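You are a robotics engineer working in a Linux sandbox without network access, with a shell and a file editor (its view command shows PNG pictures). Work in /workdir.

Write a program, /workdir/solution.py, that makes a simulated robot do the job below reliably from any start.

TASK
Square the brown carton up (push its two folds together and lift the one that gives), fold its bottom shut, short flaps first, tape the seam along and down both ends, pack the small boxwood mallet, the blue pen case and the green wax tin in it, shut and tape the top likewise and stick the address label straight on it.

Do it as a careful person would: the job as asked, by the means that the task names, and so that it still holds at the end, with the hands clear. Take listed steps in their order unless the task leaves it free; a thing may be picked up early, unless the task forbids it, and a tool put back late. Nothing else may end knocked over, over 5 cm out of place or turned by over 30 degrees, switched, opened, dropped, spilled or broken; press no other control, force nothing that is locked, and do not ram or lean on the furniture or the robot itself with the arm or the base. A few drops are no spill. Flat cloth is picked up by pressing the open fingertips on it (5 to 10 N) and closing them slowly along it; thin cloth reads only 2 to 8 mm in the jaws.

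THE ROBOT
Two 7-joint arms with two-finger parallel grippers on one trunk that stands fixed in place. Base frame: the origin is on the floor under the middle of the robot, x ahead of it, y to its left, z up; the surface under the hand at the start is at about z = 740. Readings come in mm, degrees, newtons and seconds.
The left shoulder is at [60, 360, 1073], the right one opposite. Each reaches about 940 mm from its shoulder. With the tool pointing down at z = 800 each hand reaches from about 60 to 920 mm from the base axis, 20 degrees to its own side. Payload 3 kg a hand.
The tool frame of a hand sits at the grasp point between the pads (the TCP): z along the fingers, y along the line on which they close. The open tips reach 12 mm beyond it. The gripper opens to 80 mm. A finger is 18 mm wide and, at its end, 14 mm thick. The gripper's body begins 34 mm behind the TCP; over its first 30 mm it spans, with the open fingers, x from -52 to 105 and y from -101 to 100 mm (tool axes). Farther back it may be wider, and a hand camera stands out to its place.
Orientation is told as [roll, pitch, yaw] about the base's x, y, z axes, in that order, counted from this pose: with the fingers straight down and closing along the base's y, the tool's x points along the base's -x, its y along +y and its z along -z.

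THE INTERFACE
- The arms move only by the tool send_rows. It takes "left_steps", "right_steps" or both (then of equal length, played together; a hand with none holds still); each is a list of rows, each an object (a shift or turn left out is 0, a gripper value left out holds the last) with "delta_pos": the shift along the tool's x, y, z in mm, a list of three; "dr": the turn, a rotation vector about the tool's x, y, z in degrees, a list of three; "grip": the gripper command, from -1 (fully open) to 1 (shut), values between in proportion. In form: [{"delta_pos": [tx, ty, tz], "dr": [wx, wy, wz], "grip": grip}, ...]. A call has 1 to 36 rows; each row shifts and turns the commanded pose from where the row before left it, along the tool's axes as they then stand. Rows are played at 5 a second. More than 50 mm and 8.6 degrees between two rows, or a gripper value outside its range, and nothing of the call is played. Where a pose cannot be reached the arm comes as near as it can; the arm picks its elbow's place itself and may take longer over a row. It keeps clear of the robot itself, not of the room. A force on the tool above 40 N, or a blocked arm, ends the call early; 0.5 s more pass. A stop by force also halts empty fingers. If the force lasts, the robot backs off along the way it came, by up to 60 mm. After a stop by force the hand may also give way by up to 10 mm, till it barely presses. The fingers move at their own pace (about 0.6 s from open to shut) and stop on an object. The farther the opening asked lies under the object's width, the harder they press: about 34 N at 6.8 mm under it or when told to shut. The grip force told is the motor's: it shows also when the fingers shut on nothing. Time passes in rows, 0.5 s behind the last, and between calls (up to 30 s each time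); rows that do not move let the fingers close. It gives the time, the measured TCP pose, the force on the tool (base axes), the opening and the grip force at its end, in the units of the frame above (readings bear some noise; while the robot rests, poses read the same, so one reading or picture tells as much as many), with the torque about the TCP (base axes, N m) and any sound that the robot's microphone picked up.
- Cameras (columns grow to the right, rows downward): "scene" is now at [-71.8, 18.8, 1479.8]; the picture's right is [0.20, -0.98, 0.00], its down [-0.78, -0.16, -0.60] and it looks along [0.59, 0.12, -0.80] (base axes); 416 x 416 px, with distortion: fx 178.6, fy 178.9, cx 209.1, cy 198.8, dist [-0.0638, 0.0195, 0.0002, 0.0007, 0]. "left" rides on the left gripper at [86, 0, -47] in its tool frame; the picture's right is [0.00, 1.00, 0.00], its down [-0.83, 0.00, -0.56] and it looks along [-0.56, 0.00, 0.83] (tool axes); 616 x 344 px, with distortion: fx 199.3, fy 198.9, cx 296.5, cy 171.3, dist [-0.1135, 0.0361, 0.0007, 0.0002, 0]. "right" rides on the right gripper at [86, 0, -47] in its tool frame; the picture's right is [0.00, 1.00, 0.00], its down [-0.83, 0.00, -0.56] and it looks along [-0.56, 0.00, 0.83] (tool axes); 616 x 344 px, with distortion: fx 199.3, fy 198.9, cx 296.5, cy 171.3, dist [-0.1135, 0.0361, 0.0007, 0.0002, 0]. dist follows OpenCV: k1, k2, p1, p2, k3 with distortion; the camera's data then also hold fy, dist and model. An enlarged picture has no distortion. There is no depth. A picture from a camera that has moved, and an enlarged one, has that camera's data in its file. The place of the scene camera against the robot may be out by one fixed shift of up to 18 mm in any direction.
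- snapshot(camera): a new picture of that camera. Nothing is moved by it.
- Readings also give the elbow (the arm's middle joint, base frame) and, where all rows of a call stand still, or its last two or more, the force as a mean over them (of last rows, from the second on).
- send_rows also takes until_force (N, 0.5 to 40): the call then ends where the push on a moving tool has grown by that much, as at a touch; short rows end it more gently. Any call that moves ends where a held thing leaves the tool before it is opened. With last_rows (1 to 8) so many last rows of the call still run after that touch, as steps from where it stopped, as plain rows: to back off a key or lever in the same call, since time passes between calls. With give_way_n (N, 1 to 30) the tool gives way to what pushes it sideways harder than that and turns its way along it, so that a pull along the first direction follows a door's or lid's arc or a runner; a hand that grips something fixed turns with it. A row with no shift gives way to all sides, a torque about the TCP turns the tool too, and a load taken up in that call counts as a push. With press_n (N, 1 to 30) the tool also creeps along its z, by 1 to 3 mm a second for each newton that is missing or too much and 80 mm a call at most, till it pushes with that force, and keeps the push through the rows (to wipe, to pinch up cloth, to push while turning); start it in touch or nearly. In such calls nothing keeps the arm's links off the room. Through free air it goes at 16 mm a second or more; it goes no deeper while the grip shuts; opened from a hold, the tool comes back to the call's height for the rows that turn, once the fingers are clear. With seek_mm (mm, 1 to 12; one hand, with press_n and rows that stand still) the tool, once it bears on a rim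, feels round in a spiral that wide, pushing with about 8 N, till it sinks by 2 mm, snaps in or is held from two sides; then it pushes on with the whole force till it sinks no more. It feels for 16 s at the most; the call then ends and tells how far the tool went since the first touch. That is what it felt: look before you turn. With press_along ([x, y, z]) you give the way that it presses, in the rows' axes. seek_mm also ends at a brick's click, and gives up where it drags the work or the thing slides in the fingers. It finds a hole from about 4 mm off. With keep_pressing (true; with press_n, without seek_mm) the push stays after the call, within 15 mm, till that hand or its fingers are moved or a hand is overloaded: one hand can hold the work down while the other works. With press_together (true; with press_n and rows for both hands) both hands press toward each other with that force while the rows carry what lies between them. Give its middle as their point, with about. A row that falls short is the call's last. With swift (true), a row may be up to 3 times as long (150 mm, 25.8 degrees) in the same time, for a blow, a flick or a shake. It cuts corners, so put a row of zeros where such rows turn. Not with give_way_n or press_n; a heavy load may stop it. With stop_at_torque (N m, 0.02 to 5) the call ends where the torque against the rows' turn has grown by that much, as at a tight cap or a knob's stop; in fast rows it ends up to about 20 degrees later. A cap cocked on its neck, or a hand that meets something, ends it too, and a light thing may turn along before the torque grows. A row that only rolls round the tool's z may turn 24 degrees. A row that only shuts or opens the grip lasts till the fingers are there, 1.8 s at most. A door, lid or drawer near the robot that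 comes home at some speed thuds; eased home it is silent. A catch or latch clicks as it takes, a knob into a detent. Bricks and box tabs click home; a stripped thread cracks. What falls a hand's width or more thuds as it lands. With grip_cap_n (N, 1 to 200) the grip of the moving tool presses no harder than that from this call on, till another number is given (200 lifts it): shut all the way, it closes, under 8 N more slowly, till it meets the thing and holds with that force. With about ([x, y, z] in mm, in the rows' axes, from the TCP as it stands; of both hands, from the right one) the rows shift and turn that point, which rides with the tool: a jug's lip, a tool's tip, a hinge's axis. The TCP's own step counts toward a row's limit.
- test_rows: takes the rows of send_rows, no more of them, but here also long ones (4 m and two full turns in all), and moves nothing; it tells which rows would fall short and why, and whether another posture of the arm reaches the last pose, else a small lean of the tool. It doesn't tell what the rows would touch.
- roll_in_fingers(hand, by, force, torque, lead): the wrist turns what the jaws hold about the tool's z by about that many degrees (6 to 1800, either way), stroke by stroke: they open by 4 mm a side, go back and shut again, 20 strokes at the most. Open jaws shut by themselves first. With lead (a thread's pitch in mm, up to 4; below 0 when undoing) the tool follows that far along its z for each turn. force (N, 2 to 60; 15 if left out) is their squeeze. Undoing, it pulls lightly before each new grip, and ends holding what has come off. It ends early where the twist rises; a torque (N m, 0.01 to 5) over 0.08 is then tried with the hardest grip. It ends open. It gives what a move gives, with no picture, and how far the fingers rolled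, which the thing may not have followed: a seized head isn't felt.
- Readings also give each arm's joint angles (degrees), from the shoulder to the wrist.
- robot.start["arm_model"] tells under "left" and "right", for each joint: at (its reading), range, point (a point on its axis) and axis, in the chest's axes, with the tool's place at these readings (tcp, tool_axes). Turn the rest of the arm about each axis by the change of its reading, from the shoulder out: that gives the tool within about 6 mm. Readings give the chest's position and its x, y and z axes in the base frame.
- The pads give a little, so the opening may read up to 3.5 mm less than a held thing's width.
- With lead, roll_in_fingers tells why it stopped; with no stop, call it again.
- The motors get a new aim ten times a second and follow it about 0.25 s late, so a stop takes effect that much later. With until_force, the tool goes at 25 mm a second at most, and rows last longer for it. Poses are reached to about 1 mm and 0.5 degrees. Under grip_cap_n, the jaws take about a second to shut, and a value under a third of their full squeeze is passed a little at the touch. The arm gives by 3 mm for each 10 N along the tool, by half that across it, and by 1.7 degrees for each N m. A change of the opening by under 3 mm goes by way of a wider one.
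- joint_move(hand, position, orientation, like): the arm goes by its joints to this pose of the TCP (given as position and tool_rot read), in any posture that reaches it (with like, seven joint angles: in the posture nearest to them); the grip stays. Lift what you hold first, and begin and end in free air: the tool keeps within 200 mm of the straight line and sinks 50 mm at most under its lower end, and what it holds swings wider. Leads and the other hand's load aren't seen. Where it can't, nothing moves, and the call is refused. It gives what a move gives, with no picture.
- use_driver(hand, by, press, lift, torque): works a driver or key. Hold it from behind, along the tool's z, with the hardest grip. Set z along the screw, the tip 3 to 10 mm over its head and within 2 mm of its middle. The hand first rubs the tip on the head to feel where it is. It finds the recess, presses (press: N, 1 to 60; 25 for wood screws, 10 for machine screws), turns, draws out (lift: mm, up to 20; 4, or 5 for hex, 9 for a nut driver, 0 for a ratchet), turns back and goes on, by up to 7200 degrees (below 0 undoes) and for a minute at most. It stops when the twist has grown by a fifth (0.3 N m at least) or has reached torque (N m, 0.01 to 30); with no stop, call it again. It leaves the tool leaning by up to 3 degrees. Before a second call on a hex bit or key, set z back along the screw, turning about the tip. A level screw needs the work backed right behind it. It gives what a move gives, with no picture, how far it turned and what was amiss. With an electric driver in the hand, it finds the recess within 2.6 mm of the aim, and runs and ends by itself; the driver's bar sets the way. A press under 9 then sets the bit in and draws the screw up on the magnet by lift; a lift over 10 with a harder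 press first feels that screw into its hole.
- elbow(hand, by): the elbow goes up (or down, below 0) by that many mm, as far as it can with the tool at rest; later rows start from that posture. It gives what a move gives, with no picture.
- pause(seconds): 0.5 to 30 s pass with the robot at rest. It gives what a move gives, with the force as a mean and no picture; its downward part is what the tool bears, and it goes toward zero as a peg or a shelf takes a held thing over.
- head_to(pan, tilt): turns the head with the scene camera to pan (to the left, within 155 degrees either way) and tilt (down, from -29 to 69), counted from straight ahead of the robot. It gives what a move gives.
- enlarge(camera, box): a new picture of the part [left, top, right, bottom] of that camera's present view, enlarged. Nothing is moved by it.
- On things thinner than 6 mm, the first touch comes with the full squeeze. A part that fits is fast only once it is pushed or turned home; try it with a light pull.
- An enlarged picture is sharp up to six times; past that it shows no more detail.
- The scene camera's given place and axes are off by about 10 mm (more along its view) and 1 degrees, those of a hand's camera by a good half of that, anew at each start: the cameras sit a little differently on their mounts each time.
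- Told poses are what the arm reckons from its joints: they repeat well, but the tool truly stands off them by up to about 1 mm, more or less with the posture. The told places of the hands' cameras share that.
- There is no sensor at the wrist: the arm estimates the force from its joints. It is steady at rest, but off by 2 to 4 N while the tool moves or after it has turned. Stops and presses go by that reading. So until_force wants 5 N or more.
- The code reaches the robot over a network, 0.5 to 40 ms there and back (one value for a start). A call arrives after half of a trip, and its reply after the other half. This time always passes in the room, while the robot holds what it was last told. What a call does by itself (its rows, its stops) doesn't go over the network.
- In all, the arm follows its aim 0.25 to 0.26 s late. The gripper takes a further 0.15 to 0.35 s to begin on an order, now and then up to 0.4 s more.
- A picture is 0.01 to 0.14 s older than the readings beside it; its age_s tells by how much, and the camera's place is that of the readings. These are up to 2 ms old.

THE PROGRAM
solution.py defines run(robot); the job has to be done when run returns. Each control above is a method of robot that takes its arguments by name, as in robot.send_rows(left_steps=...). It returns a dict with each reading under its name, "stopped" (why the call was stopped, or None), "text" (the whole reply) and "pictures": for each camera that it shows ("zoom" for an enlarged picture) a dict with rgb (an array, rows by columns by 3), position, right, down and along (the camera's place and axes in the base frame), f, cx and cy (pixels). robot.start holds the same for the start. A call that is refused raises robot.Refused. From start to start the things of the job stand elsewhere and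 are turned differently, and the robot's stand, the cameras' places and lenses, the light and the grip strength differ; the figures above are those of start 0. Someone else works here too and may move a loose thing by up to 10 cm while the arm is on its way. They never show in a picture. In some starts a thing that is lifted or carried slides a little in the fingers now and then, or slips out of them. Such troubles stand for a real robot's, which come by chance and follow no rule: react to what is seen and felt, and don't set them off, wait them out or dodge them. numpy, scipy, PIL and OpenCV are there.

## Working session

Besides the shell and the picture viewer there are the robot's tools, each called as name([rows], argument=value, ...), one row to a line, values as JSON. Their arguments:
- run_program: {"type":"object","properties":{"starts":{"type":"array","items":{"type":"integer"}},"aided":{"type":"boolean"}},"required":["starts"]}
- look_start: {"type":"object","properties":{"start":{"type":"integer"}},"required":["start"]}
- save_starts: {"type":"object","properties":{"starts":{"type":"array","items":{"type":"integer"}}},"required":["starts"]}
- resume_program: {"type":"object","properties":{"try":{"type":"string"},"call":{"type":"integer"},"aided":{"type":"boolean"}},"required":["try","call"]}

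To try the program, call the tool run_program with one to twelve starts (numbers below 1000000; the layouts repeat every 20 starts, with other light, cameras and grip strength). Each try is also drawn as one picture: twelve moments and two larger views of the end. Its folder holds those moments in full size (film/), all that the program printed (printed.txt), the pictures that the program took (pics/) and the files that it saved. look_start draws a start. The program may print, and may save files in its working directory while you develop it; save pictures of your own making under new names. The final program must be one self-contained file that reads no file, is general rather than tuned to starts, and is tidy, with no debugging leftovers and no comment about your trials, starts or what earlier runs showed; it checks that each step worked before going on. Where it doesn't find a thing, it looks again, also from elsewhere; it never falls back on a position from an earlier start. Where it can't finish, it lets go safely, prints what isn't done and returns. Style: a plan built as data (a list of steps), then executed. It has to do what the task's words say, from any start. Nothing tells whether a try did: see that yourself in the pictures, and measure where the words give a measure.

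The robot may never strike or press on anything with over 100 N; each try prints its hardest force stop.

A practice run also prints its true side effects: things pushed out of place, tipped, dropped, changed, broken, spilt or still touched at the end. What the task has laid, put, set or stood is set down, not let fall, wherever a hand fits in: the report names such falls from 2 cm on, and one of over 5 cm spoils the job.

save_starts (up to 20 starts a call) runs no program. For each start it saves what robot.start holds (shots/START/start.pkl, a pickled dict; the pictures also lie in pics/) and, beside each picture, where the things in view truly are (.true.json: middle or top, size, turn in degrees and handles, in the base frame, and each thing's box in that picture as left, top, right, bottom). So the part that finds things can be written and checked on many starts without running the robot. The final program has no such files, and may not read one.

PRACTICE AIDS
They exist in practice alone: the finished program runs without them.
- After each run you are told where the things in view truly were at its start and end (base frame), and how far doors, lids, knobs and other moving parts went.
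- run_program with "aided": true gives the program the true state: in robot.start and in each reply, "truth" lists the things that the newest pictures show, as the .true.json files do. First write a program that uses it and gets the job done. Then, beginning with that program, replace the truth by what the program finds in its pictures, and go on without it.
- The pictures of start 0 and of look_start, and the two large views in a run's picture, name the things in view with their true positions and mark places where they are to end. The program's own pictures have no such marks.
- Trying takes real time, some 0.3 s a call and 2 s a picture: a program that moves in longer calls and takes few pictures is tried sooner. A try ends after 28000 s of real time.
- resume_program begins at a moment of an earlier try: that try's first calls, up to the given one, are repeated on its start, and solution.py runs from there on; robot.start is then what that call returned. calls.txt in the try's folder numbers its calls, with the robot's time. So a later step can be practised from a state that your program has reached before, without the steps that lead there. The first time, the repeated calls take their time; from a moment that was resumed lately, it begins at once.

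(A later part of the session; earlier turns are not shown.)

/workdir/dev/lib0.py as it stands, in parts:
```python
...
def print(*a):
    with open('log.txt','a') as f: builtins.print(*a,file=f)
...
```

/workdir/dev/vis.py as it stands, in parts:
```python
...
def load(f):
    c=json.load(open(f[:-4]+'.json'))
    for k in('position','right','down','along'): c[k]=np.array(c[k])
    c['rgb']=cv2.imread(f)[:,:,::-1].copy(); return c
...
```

```bash
cd /workdir && cat src/c_skills.py && cat dev/mk dev/dbg.py dev/out
```

```text
# ---------------------------------------------------------------- the carton

HALF_LENGTH, HALF_WIDTH = 122.0, 87.0   # from the middle to the walls' middle planes
CARD, FLAP = 3.5, 85.0
RIM_UPSIDE_DOWN, RIM_UPRIGHT = 187.0, 104.0   # height of the upper long flaps' creases
SHORT_DROP = 4.0                              # the short flaps' creases lie this much lower


def on_flap(out, crease, angle, lean, reach, off=0.0, inside=False):
    """Both fingertips on a flap that is folded inward by angle, reach from its crease."""
    side = -1 if inside else 1
    along, normal = Z * cos(angle) - out * sin(angle), side * (Z * sin(angle) + out * cos(angle))
    R = tool_axes(out, lean)
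    contacts = [(reach, R @ vec(-9 * side, 0, 12)), (reach - 18, R @ vec(9 * side, 0, 12)),
                (FLAP, R @ vec(-9 * side, 0, 12 - FLAP + reach))]
    distance, corner = min(contacts, key=lambda contact: normal @ contact[1])
    return Pose(crease + distance * along - corner + (CARD / 2 + off) * normal, R, 60)


def on_long_flap(hand, rim, angle, off=0.0, inside=False):
    out = SIDE[hand] * Y
    lean, reach = (20, 65) if inside else (35, np.interp(angle, [-53, -15, 40], [68, 72, 60]))
    return on_flap(out, HALF_WIDTH * out + rim * Z, angle, lean, reach, off, inside)


def on_short_flap(hand, rim, angle, off=0.0):
    out = -SIDE[hand] * X
    return on_flap(out, HALF_LENGTH * out + (rim - SHORT_DROP) * Z, angle, 15, 62, off)


def sweep(first, last, step=5.0):
    return np.linspace(first, last, int(np.ceil(abs(last - first) / step)) + 1)


def both(arms, place, way, **options):
    """Moves both hands; way(hand) gives a hand's poses in place."""
    arms.move(*([place(pose) for pose in way(hand)] for hand in HANDS), **options)


def hover(arms, height, **goals):
    """Takes hands over their goals without going below height, and sets their elbows right."""
    ways = {}
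    for hand, goal in goals.items():
        begin, end = (pose.plus(Z * max(0, TABLE + height - pose.p[2])) for pose in (arms.aim[hand], goal))
        # The wrist has a stop; it turns by way of the middle of its range.
        middle = 180 - SIDE[hand] * 70
        a, b = (wrap(heading(np.cross(pose.R[:, 1], -Z)) - middle) for pose in (begin, end))
        half = begin.toward(end, 0.5)
        if abs(a - b) > 150:
            half = half._replace(R=tool_axes(rot(Z, middle + (a + b) / 2) @ X))
        ways[hand] = [begin, half, end]
    arms.move(**ways, step=48, turn=8.5)
    for hand in goals:
        arms.untwist(hand)


def spread_long_flaps(arms, box, rim):
    def way(hand):
        def at(angle, off=0.0):
            return on_long_flap(hand, rim, angle, off, inside=True)
        return ([at(0, 14)] + [at(a) for a in sweep(0, -98)] + [at(-98)] * 6
                + [at(a, 4) for a in sweep(-95, -45, 10)] + [at(-45, 4).plus(70 * Z)])

    hover(arms, rim + 125, **{hand: box(way(hand)[0]) for hand in HANDS})
    both(arms, box, way)


def fold_short_flaps(arms, box, rim):
    hover(arms, rim + 125, **{hand: box(on_short_flap(hand, rim, 0, 18)) for hand in HANDS})
    both(arms, box, lambda hand: [on_short_flap(hand, rim, 0, 18)]
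         + [on_short_flap(hand, rim, a) for a in sweep(0, 110)])
    arms.wait(15)
    both(arms, box, lambda hand: [on_short_flap(hand, rim, a, 4) for a in sweep(105, 55, 10)]
         + [on_short_flap(hand, rim, 55, 4).plus(70 * Z)])


def fold_long_flaps(arms, box, rim):
    def halfway(hand):
        beside = on_long_flap(hand, rim, -53, 15)
        return [box(pose) for pose in [beside.plus(33 * SIDE[hand] * Y), beside]
                + [on_long_flap(hand, rim, a) for a in sweep(-53, 45)]]

    on_shorts = box(Pose(vec(0, 30, rim - 6), tool_axes(Y), 80))
    hover(arms, rim + 110, left=on_shorts, right=halfway("right")[0])
    arms.move(on_shorts.plus(50 * Z), halfway("right")[0])
    arms.move(on_shorts, halfway("right")[1], step=8)
    arms.go("right", halfway("right")[2:])
    arms.go("left", box(Pose(vec(0, 45, rim + 90), tool_axes(Y), 60)), step=15)
    hover(arms, rim + 110, left=halfway("left")[0])
    arms.go("left", halfway("left"))
    both(arms, box, lambda hand: [on_long_flap(hand, rim, a) for a in sweep(50, 92)])
    arms.wait(10)
    both(arms, box, lambda hand: [on_long_flap(hand, rim, a, 4) for a in sweep(85, 40)]
         + [on_long_flap(hand, rim, 40, 4).plus(60 * Z)])


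# ---------------------------------------------------------------- the tape gun

# The gun's frame as it lies: x toward its head, y toward the side of its roll.
GUN_GRIP = Pose(vec(-42, -17, 31), tool_axes(-X, -10))
ROLLER, ROLLER_RADIUS = vec(141.5, -50.5, 29), 12.0


def holding_gun(x, z, pitch):
    """The hand that has the roller at (x, z) over the seam, the gun's head pitched down by pitch."""
    head = rot(Y, pitch) @ X
    axes = np.column_stack([head, np.cross(-Y, head), -Y])
    return Pose(vec(x, 0, z) + axes @ (GUN_GRIP.p - ROLLER), axes @ GUN_GRIP.R)


def take_gun(arms, gun):
    grip = gun(GUN_GRIP)
    hover(arms, 300, right=grip.with_gap(52))
    arms.go("right", grip.plus(40 * Z))
    arms.go("right", grip, step=15)
    arms.grip("right", 0)
    arms.shift("right", 20 * Z, step=5)
    arms.shift("right", 270 * Z)


def put_gun_back(arms, gun):
    grip = gun(GUN_GRIP)
    arms.go("right", grip.plus(290 * Z))
    arms.go("right", grip.plus(15 * Z))
    arms.go("right", grip, step=4)
    arms.grip("right", 52)
    arms.shift("right", 200 * Z)


def press_flaps(arms, box, rim):
    """The left hand holds both long flaps shut, one fingertip on each."""
    R = tool_axes(-X, 25)

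    def at(angle):
        tip = vec(-75, 0, rim + 57 * cos(angle) + CARD / 2 * sin(angle))
        return box(Pose(tip - R @ vec(9, 0, 12), R, min(80, 2 * (HALF_WIDTH - 57 * sin(angle)))))

    hover(arms, rim + 110, left=at(55))
    arms.go("left", [at(55).plus(25 * Z)] + [at(a) for a in sweep(55, 96, 4)], dwell=3)


def feel_for_top(arms, at):
    """Lowers the roller, at(z), step by step; returns the z at which it first touches."""
    z = 6.0
    arms.go("right", at(z), step=5, dwell=3)
    free = arms.force("right")[2]
    while z > -12:
        z -= 1.5
        arms.go("right", at(z), dwell=2)
        push = arms.force("right")[2] - free
        if push > 2.5:
            return z + 0.22 * push
    raise Failed("the roller does not meet the flaps")


def run_tape(arms, box, rim):
    wall, top = HALF_LENGTH + CARD / 2 + ROLLER_RADIUS, rim + CARD / 2 + ROLLER_RADIUS
    longer = 0.0

    def gun(x, z, pitch):
        return box(holding_gun(x - longer * cos(pitch), z + longer * sin(pitch), pitch))

    press_flaps(arms, box, rim)
    arms.go("right", [gun(wall + 14, rim - 20, 80).plus(-130 * Y), gun(wall + 14, rim - 45, 80)])
    arms.go("right", gun(wall - 7, rim - 45, 80), step=3, dwell=3)
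    arms.go("right", gun(wall - 7, rim - 5, 80), step=6, dwell=1)
    arms.go("right", [gun(wall - 8, rim + 4, 78), gun(wall - 13, rim + 10, 75), gun(120, top + 4, 70)], step=4, turn=1.5)
    longer = feel_for_top(arms, lambda z: gun(119, top + z, 70)) / sin(70)
    arms.go("right", gun(66, top - 1.3, 70), step=6, dwell=1)

    R = tool_axes(Y, 35)
    hold = box(Pose(vec(20, 62, rim + CARD / 2) - R @ vec(9, 0, 12), R, 80))
    arms.shift("left", vec(-10, 0, 30), step=10)
    arms.go("left", [arms.aim["left"].plus(vec(-20, 0, 40)), hold.plus(vec(-70, 60, 60)), hold.plus(vec(0, 15, 15))])
    arms.go("left", [hold.plus(5 * Z), hold.plus(-7 * Z)], step=5, dwell=1)

    arms.go("right", [gun(x, top - np.interp(x, [-60, 66], [2.5, 1.3]), np.interp(x, [-100, 66], [41, 70]))
                      for x in sweep(60, -120, 9)], dwell=1)
    arms.go("right", [gun(-wall - 2, rim + 9, 41), gun(-wall - 5, rim - 4, 41)], step=4, dwell=2)
    arms.go("right", gun(-wall + 5, rim - 6, 41), step=3, dwell=2)
    arms.go("right", gun(-wall + 5, rim - 47, 41), step=5, dwell=2)
    arms.heard.clear()
    for p in range(46,80,5):
        arms.go('right',gun(-wall+5-max(0,27*sin(p)-11*cos(p)-12),rim-47,p),turn=1.5,dwell=2)
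        if 'snap' in arms.heard: break
    arms.shift('right',-15*X,step=4); arms.shift('right',-15*X,step=4)
    szoom(arms,box.at((-120,0,rim)))


def turn_over(arms, box, goal):
    """Squeezes the long walls between the fingertips of both hands and rolls the carton over."""
    def squeeze(hand, height, lean, camera_up, off=-3.5):
        out = SIDE[hand] * Y
        R = tool_axes(-out, -lean) if camera_up else tool_axes(out, lean)
        edge = R @ vec(9 if camera_up else -9, 0, 12)
        return Pose((HALF_WIDTH + CARD / 2 + off) * out + height * Z - edge, R, 80)

    def rolled(hand, angle):
        level = squeeze(hand, 230, 90, True)
        return level._replace(R=rot(Y, -angle) @ level.R)

    hover(arms, 260, **{hand: box(squeeze(hand, 110, 50, True, 40)) for hand in HANDS})
    both(arms, box, lambda hand: [squeeze(hand, 110, 50, True, 15)])
    both(arms, box, lambda hand: [squeeze(hand, 110, 50, True)], step=3, dwell=2)
    both(arms, box, lambda hand: [squeeze(hand, 130, 50, True)], step=6)
    both(arms, box, lambda hand: [squeeze(hand, 130 + 2.5 * (a - 50), a, True) for a in sweep(50, 90, 4)])
    both(arms, box, lambda hand: [rolled(hand, a) for a in sweep(0, 180, 6)])
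    both(arms, goal, lambda hand: [rolled(hand, 180)], step=10, turn=2)
    both(arms, goal, lambda hand: [squeeze(hand, 112 + (a - 30) / 0.6, a, False) for a in sweep(90, 30, 4)])
    both(arms, goal, lambda hand: [squeeze(hand, 95, 30, False)], step=3, dwell=2)
    both(arms, goal, lambda hand: [squeeze(hand, 97, 30, False, 25)], step=8)
    both(arms, goal, lambda hand: [squeeze(hand, 230, 30, False, 30)])
#!/bin/bash
cd /workdir; cat src/*.py > solution.py
if [ -n "$1" ]; then
python3 -c "
import pickle;print('ARM_MODEL=',pickle.load(open('shots/0/start.pkl','rb'))['arm_model'])" >> solution.py
cat dev/dbg.py >> solution.py; cat "$@" >> solution.py; fi
python3 -m py_compile solution.py


# ======== DEV ONLY
import builtins, json
def log(*a):
    with open('log.txt','a') as f: builtins.print(*a,file=f)
_call=Arms.call
def T(arms): return {t['name'].replace('brown carton ',''):t for t in arms.now.get('truth',[])}
def I(v): return str(np.round(v).astype(int).tolist()).replace(' ','')
def call(self,name,**k):
    import inspect
    r=_call(self,name,**k); self.n=getattr(self,'n',0)+1
    with open('replies.jsonl','a') as f: f.write(json.dumps({'call':name,**{k:v for k,v in r.items() if k not in('pictures','text')},'tail':r['text'].split('head pan, tilt')[-1]},default=str)+'\n')
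    if name in('snapshot','enlarge'): return r
    fn=[f.function for f in inspect.stack(0)[1:] if f.function not in('_send','try_move','move','go','shift','grip','both','wait','call')][0]
    l=self.now; t=T(self); s=f"{self.n} {fn[:12]} t{l['clock']:.0f}"
    for h in HANDS:
        if h+'_steps' in k or k.get('hand')==h: s+=f" {h[0]}{I(l[h+'_position'])} F{I(l[h+'_wrist_force'])} g{l[h+'_finger_gap']:.0f}"
        elif np.linalg.norm(l[h+'_wrist_force'])>6: s+=f" {h[0]}F{I(l[h+'_wrist_force'])}"
        q=np.array(l[h+'_joint angles']); m=self.model[h]
        if (h+'_steps' in k and np.minimum(q-m.range[:,0],m.range[:,1]-q).min()<4) or k.get('hand')==h: s+=' q'+I(q)
    old=getattr(self,'seen',{}); new={}
    if 'brown carton' in t: c=t['brown carton']; new['C']=f"{I(c['centre'])}y{c['yaw']:.0f}t{c['tilt']:.0f}"
    for n in sorted(t):
        if 'now' in t[n] and n not in('back wall','right wall'): new[''.join(w[0] for w in n.split()[:2])]=f":{t[n]['now']:.0f}"
    s+=''.join(f' {a}{b}' for a,b in new.items() if old.get(a)!=b); self.seen={**old,**new}
    tail=[x for x in r['text'].split('head pan, tilt')[-1].split('\n')[1:] if not x.startswith('stops so far')]
    log(s,' / '.join(tail)[:200])
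    return r
Arms.call=call
_init=Arms.__init__
def init(self,robot):
    if 'arm_model' not in robot.start: robot.start['arm_model']=ARM_MODEL
    _init(self,robot)
Arms.__init__=init
def truth(arms,cam='scene'): arms.call('snapshot',camera=cam); return T(arms)
def true_box(arms):
    t=truth(arms); c=t['brown carton']; yaw=wrap(c['yaw'],180)
    if 'inside' in t: return Place(*t['inside']['top'][:2],yaw)
    return Place(*((vec(*c['centre'])+t['back wall']['centre'])/2)[:2],yaw)
def _proj(c,P):
    P=np.atleast_2d(P)-c['position']; x=P@c['right']/(P@c['along']); y=P@c['down']/(P@c['along'])
    if 'dist' in c:
        k1,k2,p1,p2,k3=c['dist']; r2=x*x+y*y; g=1+k1*r2+k2*r2*r2
        x,y=x*g,y*g
    return np.c_[c['cx']+c['f']*x,c['cy']+c.get('fy',c['f'])*y]
def szoom(arms,P,half=45):
    if not hasattr(arms,'sc'): arms.sc=arms.call('snapshot',camera='scene')['pictures']['scene']
    x,y=_proj(arms.sc,vec(*P))[0]
    return arms.call('enlarge',camera='scene',box=[int(x-half),int(y-half),int(x+half),int(y+half)])
#!/bin/bash
cd /workdir; date; R=$(dev/last); sed "s/\.0\b//g" $R/log.txt | cut -c1-${2:-220}; tail -1 $R/calls.txt; ls $R/pics/*zoom.png >/dev/null 2>&1 && python3 dev/montage.py view/m.png ${1:-3} 1 $R/pics/*zoom.png
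```

```bash
cd /workdir && cat dev/lib0.py | head -150; echo -----; sed -n '/^def run/,$p' runs/014_start0/solution.py; echo ------; sed -n '/^def run/,$p' runs/024_start0/solution.py; diff <(sed '/^def run/,$d' runs/024_start0/solution.py) dev/lib0.py | head -60
```

```text
import numpy as np, cv2, json, pickle
from scipy.spatial.transform import Rotation as Rot
R0=np.diag([-1.,1,-1])
def V(*a): return np.array(a,float)
def unit(v): v=np.asarray(v,float); return v/np.linalg.norm(v)
def rpy(r,p,y): return Rot.from_euler('xyz',[r,p,y],degrees=True).as_matrix()@R0
def to_rpy(R): return Rot.from_matrix(R@R0).as_euler('xyz',degrees=True).tolist()
def rot(ax,deg): return Rot.from_rotvec(unit(ax)*np.radians(deg)).as_matrix()
def frame(z,x=None,y=None):
    z=unit(z)
    if x is not None:
        y=unit(np.cross(z,x)); x=np.cross(y,z)
    else:
        x=unit(np.cross(y,z)); y=np.cross(z,x)
    return np.c_[x,y,z]
class Bot:
    def __init__(s,robot):
        s.r=robot; s.last=robot.start; s.n=0; s.cmd={h:s.pose(h) for h in('left','right')}
    def pose(s,h): return V(*s.last[h+'_position']),rpy(*s.last[h+'_tool_rot'])
    def call(s,name,**k):
        r=getattr(s.r,name)(**k)
        if 'left_position' in r: s.last=r
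        with open('replies.jsonl','a') as f: f.write(json.dumps({'call':name,**{k:v for k,v in r.items() if k not in('pictures','text')},'tail':r['text'].split('head pan, tilt')[-1]},default=str)+'\n')
        return r
    def show(s,tag=''):
        l=s.last
        print(tag,'t',l['clock'],'stop:',l['stopped'])
        for h in('left','right'):
            print('   ',h[0],l[h+'_position'],l[h+'_tool_rot'],'F',l[h+'_wrist_force'],'T',l[h+'_wrist_torque'],'gap',l[h+'_finger_gap'],l[h+'_finger_force'])
    def go(s,left=None,right=None,step=40,turn=8,**kw):
        tg={h:t for h,t in(('left',left),('right',right)) if t is not None}
        n=1
        for h,t in tg.items():
            p,R=s.cmd[h]
            n=max(n,int(np.ceil(np.linalg.norm(t[0]-p)/step)),int(np.ceil(np.degrees(Rot.from_matrix(R.T@t[1]).magnitude())/turn)))
        P={}
        for h,t in tg.items():
            p,R=s.cmd[h]; w=Rot.from_matrix(R.T@t[1]).as_rotvec()
            P[h]=[(p+(t[0]-p)*i/n,R@Rot.from_rotvec(w*i/n).as_matrix())+tuple(t[2:]) for i in range(1,n+1)]
        return path(s,**P,**kw)
    def by(s,h,d,**kw): return s.go(**{h:(s.cmd[h][0]+V(*d),s.cmd[h][1])},**kw)
def cam_pose(target,along,dist,down):
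    a=unit(along); r=unit(np.cross(down,a)); d=np.cross(a,r)
    C=np.c_[r,d,a]; T=np.c_[V(0,1,0),V(-.829,0,-.559),V(-.559,0,.829)]
    R=C@T.T; R=Rot.from_matrix(R).as_matrix()
    return V(*target)-a*dist-R@V(86,0,-47),R
def proj(c,P):
    P=np.atleast_2d(P)-c['position']; x=P@c['right']/(P@c['along']); y=P@c['down']/(P@c['along'])
    if 'dist' in c:
        k1,k2,p1,p2,k3=c['dist']; r2=x*x+y*y; g=1+k1*r2+k2*r2*r2
        x,y=x*g+2*p1*x*y+p2*(r2+2*x*x),y*g+p1*(r2+2*y*y)+2*p2*x*y
    return np.c_[c['cx']+c['f']*x,c['cy']+c.get('fy',c['f'])*y]
def zoom(b,h,k=2,at=(300,172)):
    w,hh=308/k,172/k
    return b.call('enlarge',camera=h,box=[int(at[0]-w),int(at[1]-hh),int(at[0]+w),int(at[1]+hh)])
def truth(b,tag='',snap='scene',full=False):
    r=b.call('snapshot',camera=snap) if snap else b.last
    T={t['name'].replace('brown carton ',''):t for t in r.get('truth',[])}
    s=tag+' '
    if 'brown carton' in T: t=T['brown carton']; s+=f"C{t['centre']} y{t['yaw']} t{t['tilt']} "
    elif 'inside' in T: s+=f"I{T['inside']['top']} {T['inside']['yaw']} "
    for k in sorted(T):
        if 'now' in T[k]: s+=''.join(w[0] for w in k.split()[:2])+f":{T[k]['now']:.1f} "
    print(s)
    if full:
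        for k in T: print('     ',k,{a:v for a,v in T[k].items() if a in('centre','pivot','axis','yaw','tilt','handles')})
    return T
def brief(b,tag=''):
    l=b.last
    print(tag,l['clock'],*[f"{h[0]}{l[h+'_position']} F{l[h+'_wrist_force']} g{l[h+'_finger_gap']}" for h in('left','right')],l['stopped'] or '')
import builtins
def print(*a):
    with open('log.txt','a') as f: builtins.print(*a,file=f)
def path(b,left=None,right=None,**kw):
    rows={}
    for h,T in(('left',left),('right',right)):
        if T is None: continue
        p,R=b.cmd[h]; L=[]
        for t in T:
            row={'delta_pos':(R.T@(t[0]-p)).tolist(),'dr':np.degrees(Rot.from_matrix(R.T@t[1]).as_rotvec()).tolist()}
            if len(t)>2: row['grip']=t[2]
            L.append(row); p,R=t[0],t[1]
        rows[h+'_steps']=L; n=len(L); b.cmd[h]=(p,R)
    for i in range(0,n,36):
        r=b.call('send_rows',**{k:v[i:i+36] for k,v in rows.items()},**kw)
        if r['stopped'] or 'press_n' in kw:
            for h in('left','right'):
                if h+'_steps' in rows or 'limit' in (r['stopped'] or ''): b.cmd[h]=b.pose(h)
        tail=r['text'].split('head pan, tilt')[1].split('\n')[1:]
        tail=[t for t in tail if t!=r['stopped'] and not t.startswith('stops so far')]
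        if tail: print('   NOTE',' / '.join(tail)[:400])
        if r['stopped']: break
    for h in('left','right'):
        p,R=b.pose(h); e=np.linalg.norm(p-b.cmd[h][0]); a=np.degrees(Rot.from_matrix(R.T@b.cmd[h][1]).magnitude())
        if e>4+.5*np.linalg.norm(r[h+'_wrist_force']) or a>6: print('   RESYNC',h,round(e,1),round(a,1)); b.cmd[h]=(p,R)
    return r

def st(b,tag=''):
    l=b.last; T={t['name'].replace('brown carton ',''):t for t in l.get('truth',[])}
    s=f"{tag} t{l['clock']:.0f}"
    for h in('left','right'): s+=f" {h[0]}{np.round(l[h+'_position']).astype(int).tolist()} F{np.round(l[h+'_wrist_force']).astype(int).tolist()} g{l[h+'_finger_gap']:.0f}"
    if 'brown carton' in T: t=T['brown carton']; s+=f" C{[int(a) for a in t['centre']]} y{t['yaw']:.0f} t{t['tilt']}"
    for k in sorted(T):
        if 'now' in T[k] and abs(T[k]['now'])>.5 and k!='back wall': s+=' '+''.join(w[0] for w in k.split()[:2])+f":{T[k]['now']:.1f}"
    print(s.replace(', ',','),(l['stopped'] or '')[8:75])
def gunpose(roller,u,w,gu=-62):
    u=unit(u); w=unit(w); v=np.cross(w,u)
    return V(*roller)+u*(gu-141.5)+v*(-17+50.5),np.c_[-u,v,-w]
def szoom(b,P,half=45):
    c=b.scene if hasattr(b,'scene') else None
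    if c is None: c=b.scene=b.call('snapshot',camera='scene')['pictures']['scene']
    x,y=proj(c,V(*P))[0]
    return b.call('enlarge',camera='scene',box=[int(x-half),int(y-half),int(x+half),int(y+half)])
def ft(b,h='right'):
    l=b.last; g=[t for t in l.get('truth',[]) if 'tape' in t['name']]
    print('      F',l[h+'_wrist_force'],'T',l[h+'_wrist_torque'],'gap',l[h+'_finger_gap'],[(t['name'][5:],t['centre']) for t in g])
def J(b):
    print('       q',*[f"{h[0]}{np.round(b.last[h+'_joint angles']).astype(int).tolist()} e{np.round(b.last[h+'_elbow']).astype(int).tolist()}".replace(', ',',') for h in('left','right')])
-----
def run(robot):
    b=Bot(robot)
    RL=rpy(0,0,-90); RR=rpy(0,0,90)
    b.go(left=(V(410,130,850),RL,-.5),right=(V(410,-312,850),RR,-.5))
    b.go(left=(V(410,130,753),RL),right=(V(410,-312,753.5),RR),step=20)
    b.by('right',(0,25,0),step=2,until_force=6); st(b,'touch')
    b.cmd['left']=b.pose('left')
    pl=V(410,b.cmd['left'][0][1],753); pr=V(410,b.cmd['right'][0][1],753.5); s=V(0,9,0); m=V(80,0,0)
    b.go(left=(pl-s/4,RL),right=(pr+s/4,RR),step=3)
    pl+=m; pr+=m
    b.go(left=(pl-s/4,RL),right=(pr+s/4,RR),step=20); st(b,'mv')
    b.go(left=(pl-s,RL),right=(pr+s,RR),step=2); st(b,'sq')
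    def sq(th): return s*np.interp(th,[4,12,30],[1,.4,.1])
    def fold(th):
        t=np.radians(th); back=max(0,43-56/np.tan(t),43-94/np.tan(t))
        return (pr+V(0,170-170*np.cos(t)-3*np.sin(t)-back,170*np.sin(t)-6-np.interp(th,[8,60],[0,5]))+sq(th),RR)
    for A in([2.5,3,3.5,4,5,6],[7,8,10,12,14,17,20],range(23,70,3),range(71,101,3)):
        path(b,right=[fold(t) for t in A],left=[(pl-sq(t),RL) for t in A]); st(b,A[-1])
    b.call('pause',seconds=1); st(b); b.call('pause',seconds=20); st(b); J(b)
    path(b,right=[(fold(t)[0]+V(0,-5,0),RR) for t in range(95,40,-4)]); st(b)
    b.go(left=(pl+V(0,10,60),RL),right=(b.cmd['right'][0]+V(0,-50,10),RR)); st(b)
    b.go(left=(V(480,300,1050),RL),right=(V(400,-250,1000),RR)); st(b)
    T=truth(b); c=V(*T['back bottom flap']['pivot']); h=c[2]-740; yg=(c[1]+T['inside']['top'][1])/2; xp=c[0]+51+136
    def Gp(psi): t=np.radians(psi); return V(xp-262*np.cos(t)+h*np.sin(t),yg,740+262*np.sin(t)+h*np.cos(t))
    R=rot((0,1,0),-45)@RR
    b.go(right=(Gp(0)+V(-30,0,-15)-R[:,1]*40-R[:,2]*30,R,-1)); st(b); J(b)
    b.go(right=(Gp(0)+V(-30,0,-15)-R[:,1]*40,R),step=15)
    b.go(right=(Gp(0)+V(-5,0,-15)-R[:,1]*40,R),step=10); st(b,'hook'); J(b)
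    path(b,right=[(Gp(a)-R[:,1]*np.interp(a,[10,45],[40,6]),R,np.interp(a,[10,45],[-1,.7])) for a in range(0,46,3)]); st(b)
    b.go(right=(Gp(45),R,1)); st(b,'pinch')
    b.call('snapshot',camera='scene')
    path(b,right=[(Gp(a)+V(-(a-45)*3,0,min(10,a-45)),rot((0,1,0),a-90)@RR) for a in range(48,91,3)]); st(b); J(b)
    b.by('right',(0,0,-10),step=3); st(b)
    truth(b,full=True)
------
def run(robot):
    b=Bot(robot); RL=rpy(0,0,-90); RR=rpy(0,0,90); Z=V(0,0,1); Y=V(0,1,0)
    truth(b); HL=V(490,123,742); HR=HL-240*Y
    def PR(th,off=0):
        t=np.radians(th); F=HR+170*V(0,-np.cos(t),np.sin(t)); tau=np.interp(th,[92,117],[0,25]); Q=rot((1,0,0),-tau)
        tb=np.radians(min(th,94)); back=0
        n=-Y if th<90 else V(0,-np.sin(t),-np.cos(t))
        side=min(n@Q@V(0,9,z) for z in(-12,34)); top=min((Q@p)[2] for p in(V(0,10,34),V(0,20,35),V(0,52,44)))
        dz=np.interp(th,[80,92,108,115],[37,-2.5,-2.5,0])
        d=np.linalg.solve([n[1:],[0,1]],[2-side+off,1.75-top+dz+off])
        return F+V(0,*d)+Y*(np.interp(th,[97,135],[0,10])-back),Q@RR,-.5
    def PL(th):
        t=np.radians(th); up=np.interp(th,[56,72],[0,32])
        return HL+V(0,11+max(0,43-(56+up)/np.tan(t),43-(94+up)/np.tan(t))+np.interp(th,[45,60],[-1,3]),12+up),RL,-.5
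    b.cmd['left']=(V(490,131,753),RL); b.cmd['right']=(V(490,-285,804),RR)
    for A in(range(20,51,3),range(53,72,3),[74,77]+list(range(80,91)),[91,92,93,94,94,94]):
        r=path(b,right=[PR(t) for t in A],left=[PL(t) for t in A]); st(b,A[-1])
        if r['stopped']: return
    b.by('left',(0,10,0)); b.by('left',(0,10,60)); b.by('left',(0,150,150)); st(b)
    for A in([96,98,100],[102,104,106,108,110],[112,114,116,118,120],[122,124,126,128,130],[132,134,135],[136],[137]):
        r=path(b,right=[PR(t) for t in list(A)+[A[-1]]*3]); st(b,A[-1])
        if r['stopped']: return
    szoom(b,(490,-100,850),50)
    b.call('pause',seconds=20); st(b); ft(b)
    path(b,right=[PR(t,np.interp(t,[100,135],[7,0])) for t in range(133,92,-3)]); st(b)
    b.by('right',(0,-40,10),step=10); b.by('right',(0,-10,70))
    b.go(left=(V(480,300,1050),RL),right=(V(400,-250,1000),RR)); st(b)
    T=truth(b); c=V(*T['back bottom flap']['pivot']); h=c[2]-740; yg=c[1]; xp=c[0]+51+136
    if h<160: return
    def Gp(psi): t=np.radians(psi); return V(xp-262*np.cos(t)+h*np.sin(t),yg,740+262*np.sin(t)+h*np.cos(t))
    R=rot((0,1,0),-45)@RR
    b.go(right=(Gp(0)+V(-30,0,-15)-R[:,1]*40-R[:,2]*30,R,-1)); st(b); J(b)
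    b.go(right=(Gp(0)+V(-30,0,-15)-R[:,1]*40,R),step=15)
    b.go(right=(Gp(0)+V(-5,0,-15)-R[:,1]*40,R),step=10); st(b,'hook'); J(b)
    path(b,right=[(Gp(a)-R[:,1]*np.interp(a,[10,45],[40,6]),R,np.interp(a,[10,45],[-1,.7])) for a in range(0,46,3)]); st(b)
    b.go(right=(Gp(45),R,1)); st(b,'pinch')
    path(b,right=[(Gp(a)+V(-(a-45)*4.5,0,min(10,a-45)),rot((0,1,0),a-90)@RR) for a in range(48,91,3)]); st(b); J(b)
    p=b.cmd['right'][0]; C0=p-V(85,0,0); C1=V(500,-60,p[2])
    path(b,right=[(C0+(C1-C0)*a/90+rot(Z,-a)@V(85,0,0),rot(Z,-a)@RR) for a in range(5,91,5)]); st(b)
    b.by('right',(0,0,-8),step=3); st(b); J(b)
    T=truth(b); szoom(b,(500,-60,900),50)
    print({k:v['pivot'] for k,v in T.items() if 'bottom' in k})
```

```bash
cd /workdir && cat runs/014_start0/log.txt | cut -c1-200 | head -30; echo; cat runs/024_start0/log.txt | cut -c1-200; cat dev/layouts.py; cat dev/vis.py; python3 -c "
import json;print(json.dumps(json.load(open('shots/0/pics/000_scene.true.json')))[:3500])"
```

```text
touch t7 l[409,132,753] F[2,-1,-3] g60 r[410,-297,753] F[-1,-1,-1] g60 C[411,2,742] y-90 t0 lw:2.0 in row 11 (right hand): the force on the tool changed by as much as
mv t10 l[489,131,752] F[2,-1,-3] g60 r[489,-298,753] F[0,1,0] g60 C[491,1,742] y-90 t0 lw:2.0 in row 4 (right hand): the force on the tool passed its limit at 40
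sq t11 l[489,132,752] F[2,20,-2] g60 r[490,-296,753] F[-2,-23,2] g60 C[491,3,742] y-90 t0 lw:2.0 
6 t13 l[490,132,752] F[2,18,-2] g60 r[490,-296,765] F[-1,-19,0] g60 C[492,3,742] y-90 t0 lw:6.0 
20 t15 l[490,134,752] F[1,8,0] g60 r[490,-288,804] F[-1,-10,0] g60 C[492,3,744] y-90 t1 lw:16.7 
68 t18 l[491,137,757] F[1,14,6] g60 r[490,-217,900] F[1,-10,2] g60 C[493,-2,744] y-90 t1 lw:59.7 
98 t21 l[490,133,754] F[0,6,1] g60 r[490,-164,912] F[-1,-8,2] g60 C[492,-55,742] y-90 t0 lw:98.8 
 t23 l[491,133,754] F[2,5,0] g60 r[490,-164,912] F[-1,-6,2] g60 C[492,-55,742] y-90 t0 lw:98.7 
 t43 l[491,133,754] F[2,5,0] g60 r[490,-164,912] F[-1,-6,2] g60 C[492,-55,742] y-90 t0 lw:98.6 
       q l[20,28,6,138,-6,13,-59] e[266,275,1312] r[45,3,-21,142,1,35,-66] e[145,-315,1385]
 t46 l[490,132,753] F[2,-1,-3] g60 r[490,-258,860] F[0,1,2] g60 C[491,-29,742] y-90 t0 lw:55.6 
 t47 l[489,143,812] F[3,-2,-3] g60 r[490,-307,870] F[0,1,1] g60 C[491,-29,742] y-90 t0 lw:41.4 
 t49 l[479,301,1050] F[3,-3,-2] g60 r[400,-250,999] F[0,0,0] g60 C[491,-29,742] y-90 t0 lw:41.4 
 C[491.0, -29.0, 742.0] y-90.0 t0 bb:0.0 bt:0.0 bw:138.6 fb:0.3 lb:0.0 lt:0.0 lw:41.4 rb:0.1 
 t51 l[479,301,1050] F[1,-2,-1] g60 r[343,-92,892] F[0,-1,0] g80 C[491,-29,742] y-90 t0 lw:41.4 
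       q l[8,-20,0,144,0,56,-82] e[29,365,1398] r[-12,-15,62,161,-99,22,56] e[34,-280,1389]
hook t53 l[479,301,1050] F[2,-1,-3] g60 r[390,-93,871] F[0,1,-1] g80 C[491,-29,742] y-90 t0 lw:41.4 
       q l[8,-20,0,144,0,56,-82] e[29,365,1398] r[-18,3,61,155,-112,33,57] e[136,-309,1387]
 t57 l[479,301,1050] F[2,-2,-2] g60 r[530,-93,1013] F[-1,0,-2] g13 C[527,-41,830] y-84 t42 bb:-1.1 ft:1.6 lw:48.1 
pinch t58 l[479,301,1050] F[2,-1,-2] g60 r[526,-93,1009] F[0,0,-1] g3 C[530,-33,830] y-88 t40 bb:-4.1 ft:3.1 lt:-1.0 lw:47.0 
 t62 l[479,301,1050] F[2,-2,-4] g60 r[610,-93,1012] F[-1,0,0] g3 C[473,-48,884] y-90 t87 bb:-2.7 lt:-1.0 lw:54.2 rw:54.2 
       q l[8,-20,0,144,0,56,-82] e[29,365,1398] r[-8,17,37,109,-13,57,-56] e[222,-334,1355]
 t63 l[479,301,1050] F[2,-3,-4] g60 r[611,-92,1006] F[-1,2,5] g3 C[474,-47,881] y-90 t88 bb:-1.4 lt:-1.0 lw:53.2 rw:53.2 
 C[474.0, -47.0, 881.0] y-90.0 t88 bb:-1.4 bt:-0.0 bw:126.8 fb:0.3 lb:0.0 lt:-1.0 lw:53.2 rb:0.1 rt:0.1 rw:53.2 
      brown carton {'centre': [474.0, -47.0, 881.0], 'yaw': -90.0, 'tilt': 88}
      small boxwood mallet {'centre': [299.0, 252.0, 765.0], 'yaw': 0.0, 'tilt': 91}
      inside {'yaw': -90.0}
      blue pen case {'centre': [463.0, 255.0, 752.0], 'yaw': -88.0, 'tilt': 0}
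      green wax tin {'centre': [385.0, 210.0, 752.0], 'yaw': -90.0, 'tilt': 0}
      address label {'centre': [570.0, 235.0, 815.0], 'yaw': -90.0, 'tilt': 0}

 C[492.0, 3.0, 744.0] y-90.0 t1 bb:0.0 bw:163.3 fb:0.3 lb:0.0 lt:0.0 lw:16.7 rb:0.1 rt:-0.0 rw:16.7 
50 t18 l[490,135,753] F[1,1,-5] g60 r[490,-238,878] F[0,-4,1] g60 C[492,3,743] y-90 t0 lw:49.9 rw:49.9 
71 t20 l[490,150,784] F[3,2,-4] g60 r[490,-185,908] F[-2,-3,1] g60 C[492,6,742] y-90 t0 lw:69.8 rw:69.8 
90 t23 l[488,177,788] F[-4,-7,1] g59 r[490,-130,888] F[0,-4,5] g60 C[490,-3,742] y-90 t0 lw:92.3 rw:92.3 
94 t24 l[488,185,788] F[-4,-7,0] g59 r[490,-122,882] F[-1,-8,10] g60 C[490,-3,742] y-90 t0 lw:96.1 rw:96.1 
 t28 l[489,358,996] F[3,-2,-3] g60 r[490,-119,880] F[0,-1,3] g60 C[489,2,742] y-90 t0 lw:95.8 rw:95.8 
100 t29 l[489,358,996] F[2,-2,-3] g60 r[490,-104,879] F[2,1,3] g60 C[489,2,742] y-90 t0 lw:102.4 rw:102.4 
110 t32 l[489,358,996] F[3,-2,-4] g60 r[490,-77,877] F[0,-1,1] g60 C[490,4,742] y-90 t0 lw:112.8 rw:112.8 
120 t34 l[489,358,996] F[2,0,-2] g60 r[489,-49,874] F[0,-2,1] g60 C[489,9,742] y-90 t0 lw:120.9 rw:120.9 
130 t36 l[489,358,996] F[4,-3,-3] g60 r[489,-31,857] F[1,-2,2] g60 C[489,11,742] y-90 t0 lt:3.1 lw:131.0 rw:131.0 
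135 t38 l[489,358,996] F[4,-1,-2] g60 r[490,-25,850] F[-1,-8,10] g60 C[488,11,742] y-91 t0 bt:-3.6 lt:7.0 lw:135.0 rw:135.0 
136 t39 l[489,358,996] F[3,-1,-2] g60 r[491,-25,850] F[-1,-11,14] g60 C[488,12,742] y-91 t0 bt:-3.8 lt:7.2 lw:135.0 rw:135.0 
137 t40 l[489,358,996] F[3,-1,-2] g60 r[491,-25,849] F[-1,-13,18] g60 C[488,13,742] y-91 t0 bt:-4.0 lt:7.4 lw:135.0 rw:135.0 
 t61 l[489,358,996] F[2,-1,-2] g60 r[491,-24,849] F[-1,-11,18] g60 C[488,14,742] y-91 t0 bt:-4.0 lt:7.5 lw:135.0 rw:135.0 
      F [-1.2, -11.1, 17.7] T [-0.13, -0.01, -0.08] gap 59.8 []
 t64 l[489,358,996] F[2,-2,-2] g60 r[490,-125,885] F[-2,1,1] g60 C[487,14,742] y-91 t0 bt:-1.1 lw:94.1 rw:94.1 
 t68 l[479,299,1050] F[3,-1,-4] g60 r[400,-250,1000] F[0,0,0] g60 C[487,14,742] y-91 t0 lt:1.3 lw:94.1 rw:94.1 
 C[487.0, 14.0, 742.0] y-91.0 t0 bb:0.0 bw:85.9 lb:-0.0 lt:1.3 lw:94.1 rb:0.1 rt:0.0 rw:94.1 
 t70 l[479,299,1050] F[2,-2,-2] g60 r[338,27,950] F[-1,0,0] g80 C[487,14,742] y-91 t0 bt:-1.1 lt:1.3 lw:94.1 rw:94.1 
       q l[5,-20,3,143,1,57,-83] e[28,358,1398] r[28,-4,34,147,-75,38,35] e[79,-298,1393]
hook t72 l[479,299,1050] F[2,-2,-3] g60 r[385,26,929] F[-1,2,-2] g80 C[487,14,742] y-91 t0 bt:-1.1 lt:1.3 lw:94.1 rw:94.1 
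       q l[5,-20,3,143,1,57,-83] e[28,358,1398] r[25,4,31,143,-84,38,38] e[124,-283,1384]
 t76 l[479,299,1050] F[2,-1,-3] g60 r[566,27,1054] F[-1,0,-2] g13 C[519,21,840] y-95 t47 bb:-1.4 bt:-1.1 lt:1.3 lw:91.4 rw:91.4 
pinch t77 l[479,299,1050] F[2,-2,-2] g60 r[562,27,1050] F[0,0,0] g3 C[527,20,839] y-92 t45 bt:-1.1 lt:1.3 lw:89.0 rw:89.0 
 t81 l[479,299,1050] F[2,-2,-1] g60 r[595,27,1013] F[0,1,0] g3 C[424,23,882] y-90 t88 bb:-1.3 bt:-1.0 lt:1.3 lw:87.2 rw:87.2 
       q l[5,-20,3,143,1,57,-83] e[28,358,1398] r[12,25,28,96,-13,62,-46] e[246,-281,1330]
 t85 l[479,299,1050] F[2,-2,-3] g60 r[499,-145,1013] F[1,1,1] g3 C[498,27,882] y-180 t88 bb:-1.4 bt:-1.0 lt:1.3 lw:86.6 rw:86.6 
 t86 l[479,299,1050] F[2,-1,-4] g60 r[500,-145,1008] F[-2,0,8] g3 C[499,28,882] y-180 t90 bt:-1.0 lt:1.3 lw:86.9 rw:86.9 
       q l[5,-20,3,143,1,57,-83] e[28,358,1398] r[7,-6,19,135,2,50,24] e[102,-328,1395]
 C[499.0, 28.0, 882.0] y-180.0 t90 bb:0.2 bt:-1.0 bw:93.1 fb:0.5 lb:-0.0 lt:1.3 lw:86.9 rb:0.1 rt:0.0 rw:86.9 
{'back bottom flap': [492.0, -145.0, 932.0], 'left bottom flap': [618.0, -58.0, 923.0], 'right bottom flap': [374.0, -58.0, 934.0], 'front bottom flap': [501.0, 28.0, 932.0]}
import json,glob,numpy as np,cv2,sys
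sys.path.insert(0,'dev')
from vis import *
ims=[]
for s in range(20):
    c=load(f'shots/{s}/pics/000_scene.png')
    im=ortho(c,(0,0,750),(0,-1,0),(1,0,0),(-600,700),(150,1100),s=.36,grid=0)
    for y in range(-600,701,200): cv2.line(im,(int((y+600)*.36),0),(int((y+600)*.36),8),(0,255,255),1)
    for x in range(200,1101,200): cv2.putText(im,str(x),(0,int((1100-x)*.36)),0,.35,(0,255,255),1)
    cv2.drawMarker(im,(int(600*.36),int(600*.36)),(0,255,0),0,8)
    cv2.putText(im,str(s),(420,20),0,.6,(0,0,255),2)
    ims.append(im)
cv2.imwrite('view/a.png',np.vstack([np.hstack(ims[i:i+4]) for i in range(0,20,4)]))
import sys; sys.path.insert(0,'/workdir/dev')
import numpy as np, cv2, json
from lib0 import proj,V,unit,rot,rpy
def load(f):
    c=json.load(open(f[:-4]+'.json'))
    for k in('position','right','down','along'): c[k]=np.array(c[k])
    c['rgb']=cv2.imread(f)[:,:,::-1].copy(); return c
def ortho(c,o,u,v,ur,vr,s=2,grid=20):
    us=np.arange(ur[0],ur[1],1/s); vs=np.arange(vr[1],vr[0],-1/s)
    U,W=np.meshgrid(us,vs); P=V(*o)+U.reshape(-1,1)*V(*u)+W.reshape(-1,1)*V(*v)
    q=proj(c,P).astype(np.float32).reshape(len(vs),len(us),2)
    im=cv2.remap(c['rgb'][:,:,::-1].copy(),q[...,0],q[...,1],cv2.INTER_CUBIC)
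    if grid:
        ov=im.copy()
        for a in range(int(np.ceil(ur[0]/grid))*grid,ur[1],grid):
            x=int((a-ur[0])*s); cv2.line(ov,(x,0),(x,im.shape[0]),(0,255,0) if a else (0,0,255),1)
        for a in range(int(np.ceil(vr[0]/grid))*grid,vr[1],grid):
            y=int((vr[1]-a)*s); cv2.line(ov,(0,y),(im.shape[1],y),(0,255,0) if a else (0,0,255),1)
        im=cv2.addWeighted(im,.75,ov,.25,0)
        for a in range(int(np.ceil(ur[0]/grid))*grid,ur[1],grid): cv2.putText(im,str(a),(int((a-ur[0])*s)+1,10),0,.35,(0,255,255),1)
        for a in range(int(np.ceil(vr[0]/grid))*grid,vr[1],grid): cv2.putText(im,str(a),(1,int((vr[1]-a)*s)-1),0,.35,(0,255,255),1)
    return im
def ray(c,px):
    px=np.atleast_2d(np.array(px,float))
    K=np.array([[c['f'],0,c['cx']],[0,c.get('fy',c['f']),c['cy']],[0,0,1]])
    n=cv2.undistortPoints(px.reshape(-1,1,2),K,np.array(c.get('dist',[0]*5),float)).reshape(-1,2)
    return n[:,:1]*c['right']+n[:,1:]*c['down']+c['along']
def onz(c,px,z):
    d=ray(c,px); return c['position']+d*((z-c['position'][2])/d[:,2:])
def tri(obs):
    A=np.zeros((3,3));B=np.zeros(3)
    for c,px in obs:
        d=unit(ray(c,px)[0]); M=np.eye(3)-np.outer(d,d); A+=M; B+=M@c['position']
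    return np.linalg.solve(A,B)
{"time_s": 0.0, "things": [{"name": "brown carton", "centre": [410.0, -5.0, 742.0], "size": [240.0, 101.0, 4.0], "yaw": -90.0, "tilt": 0, "foot_top_z": [740.0, 743.0]}, {"name": "small boxwood mallet", "centre": [299.0, 252.0, 765.0], "size": [54.0, 54.0, 195.0], "yaw": 0.0, "tilt": 91, "foot_top_z": [732.0, 798.0], "box": [156, 215, 199, 230]}, {"name": "brown carton inside", "top": [365.0, -5.0, 828.0], "size": [228.0, 158.0], "yaw": -90.0}, {"name": "blue pen case", "centre": [463.0, 255.0, 752.0], "size": [150.0, 40.0, 24.0], "yaw": -88.0, "tilt": 0, "foot_top_z": [740.0, 764.0], "box": [171, 188, 201, 201]}, {"name": "green wax tin", "centre": [385.0, 210.0, 752.0], "size": [56.0, 56.0, 24.0], "yaw": -90.0, "tilt": 0, "foot_top_z": [740.0, 764.0], "box": [184, 202, 197, 214]}, {"name": "address label", "centre": [570.0, 235.0, 815.0], "size": [76.0, 114.0, 0.0], "yaw": -90.0, "tilt": 0, "foot_top_z": [814.0, 816.0], "box": [184, 163, 204, 180]}, {"name": "brown carton left wall", "centre": [410.0, 30.0, 749.0], "moves": "turns", "axis": [-1.0, 0.0, 0.0], "pivot": [410.0, -55.0, 750.0], "now": 2.0, "shut_open": [90.0, 0.0], "box": [209, 200, 247, 221]}, {"name": "brown carton left bottom flap", "centre": [320.0, 30.0, 749.0], "handles": [[285.0, 3.0, 750.0]], "moves": "turns", "axis": [0.0, -1.0, 0.03], "pivot": [363.0, 30.0, 749.0], "now": 0.0, "shut_open": [90.0, 0.0], "box": [206, 216, 244, 239]}, {"name": "brown carton left top flap", "centre": [500.0, 30.0, 749.0], "handles": [[535.0, 30.0, 749.0]], "moves": "turns", "axis": [0.0, 1.0, -0.03], "pivot": [457.0, 30.0, 749.0], "now": 0.0, "shut_open": [90.0, 0.0], "box": [214, 187, 248, 204]}, {"name": "brown carton front bottom flap", "centre": [316.0, -5.0, 742.0], "handles": [[281.0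, 34.0, 742.0]], "moves": "turns", "axis": [0.0, 1.0, 0.0], "pivot": [359.0, -5.0, 742.0], "now": 0.0, "shut_open": [90.0, 0.0], "box": [206, 223, 259, 243]}, {"name": "brown carton front top flap", "centre": [504.0, -5.0, 742.0], "handles": [[539.0, -5.0, 742.0]], "moves": "turns", "axis": [0.0, -1.0, 0.0], "pivot": [461.0, -5.0, 742.0], "now": 0.0, "shut_open": [90.0, 0.0]}, {"name": "brown carton back wall", "centre": [410.0, -175.0, 752.0], "moves": "turns", "axis": [-1.0, 0.0, 0.0], "pivot": [410.0, -295.0, 750.0], "now": 178.0, "shut_open": [90.0, 0.0], "box": [245, 204, 300, 231]}, {"name": "label feeder", "centre": [596.0, 235.0, 777.0], "size": [120.0, 118.0, 75.0], "yaw": -90.0, "tilt": 0, "foot_top_z": [740.0, 815.0], "box": [182, 159, 209, 186]}, {"name": "brown carton back bottom flap", "centre": [316.0, -175.0, 752.0], "handles": [[281.0, -214.0, 752.0]], "moves": "turns", "axis": [0.0, -1.0, 0.0], "pivot": [359.0, -175.0, 752.0], "now": 0.0, "shut_open": [90.0, 0.0], "box": [244, 221, 301, 250]}, {"name": "brown carton back top flap", "centre": [504.0, -175.0, 752.0], "handles": [[539.0, -175.0, 752.0]], "moves": "turns", "axis": [0.0, 1.0, 0.0], "pivot": [461.0, -175.0, 752.0], "now": 0.0, "shut_open": [90.0, 0.0], "box": [248, 191, 296, 211]}]}
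```

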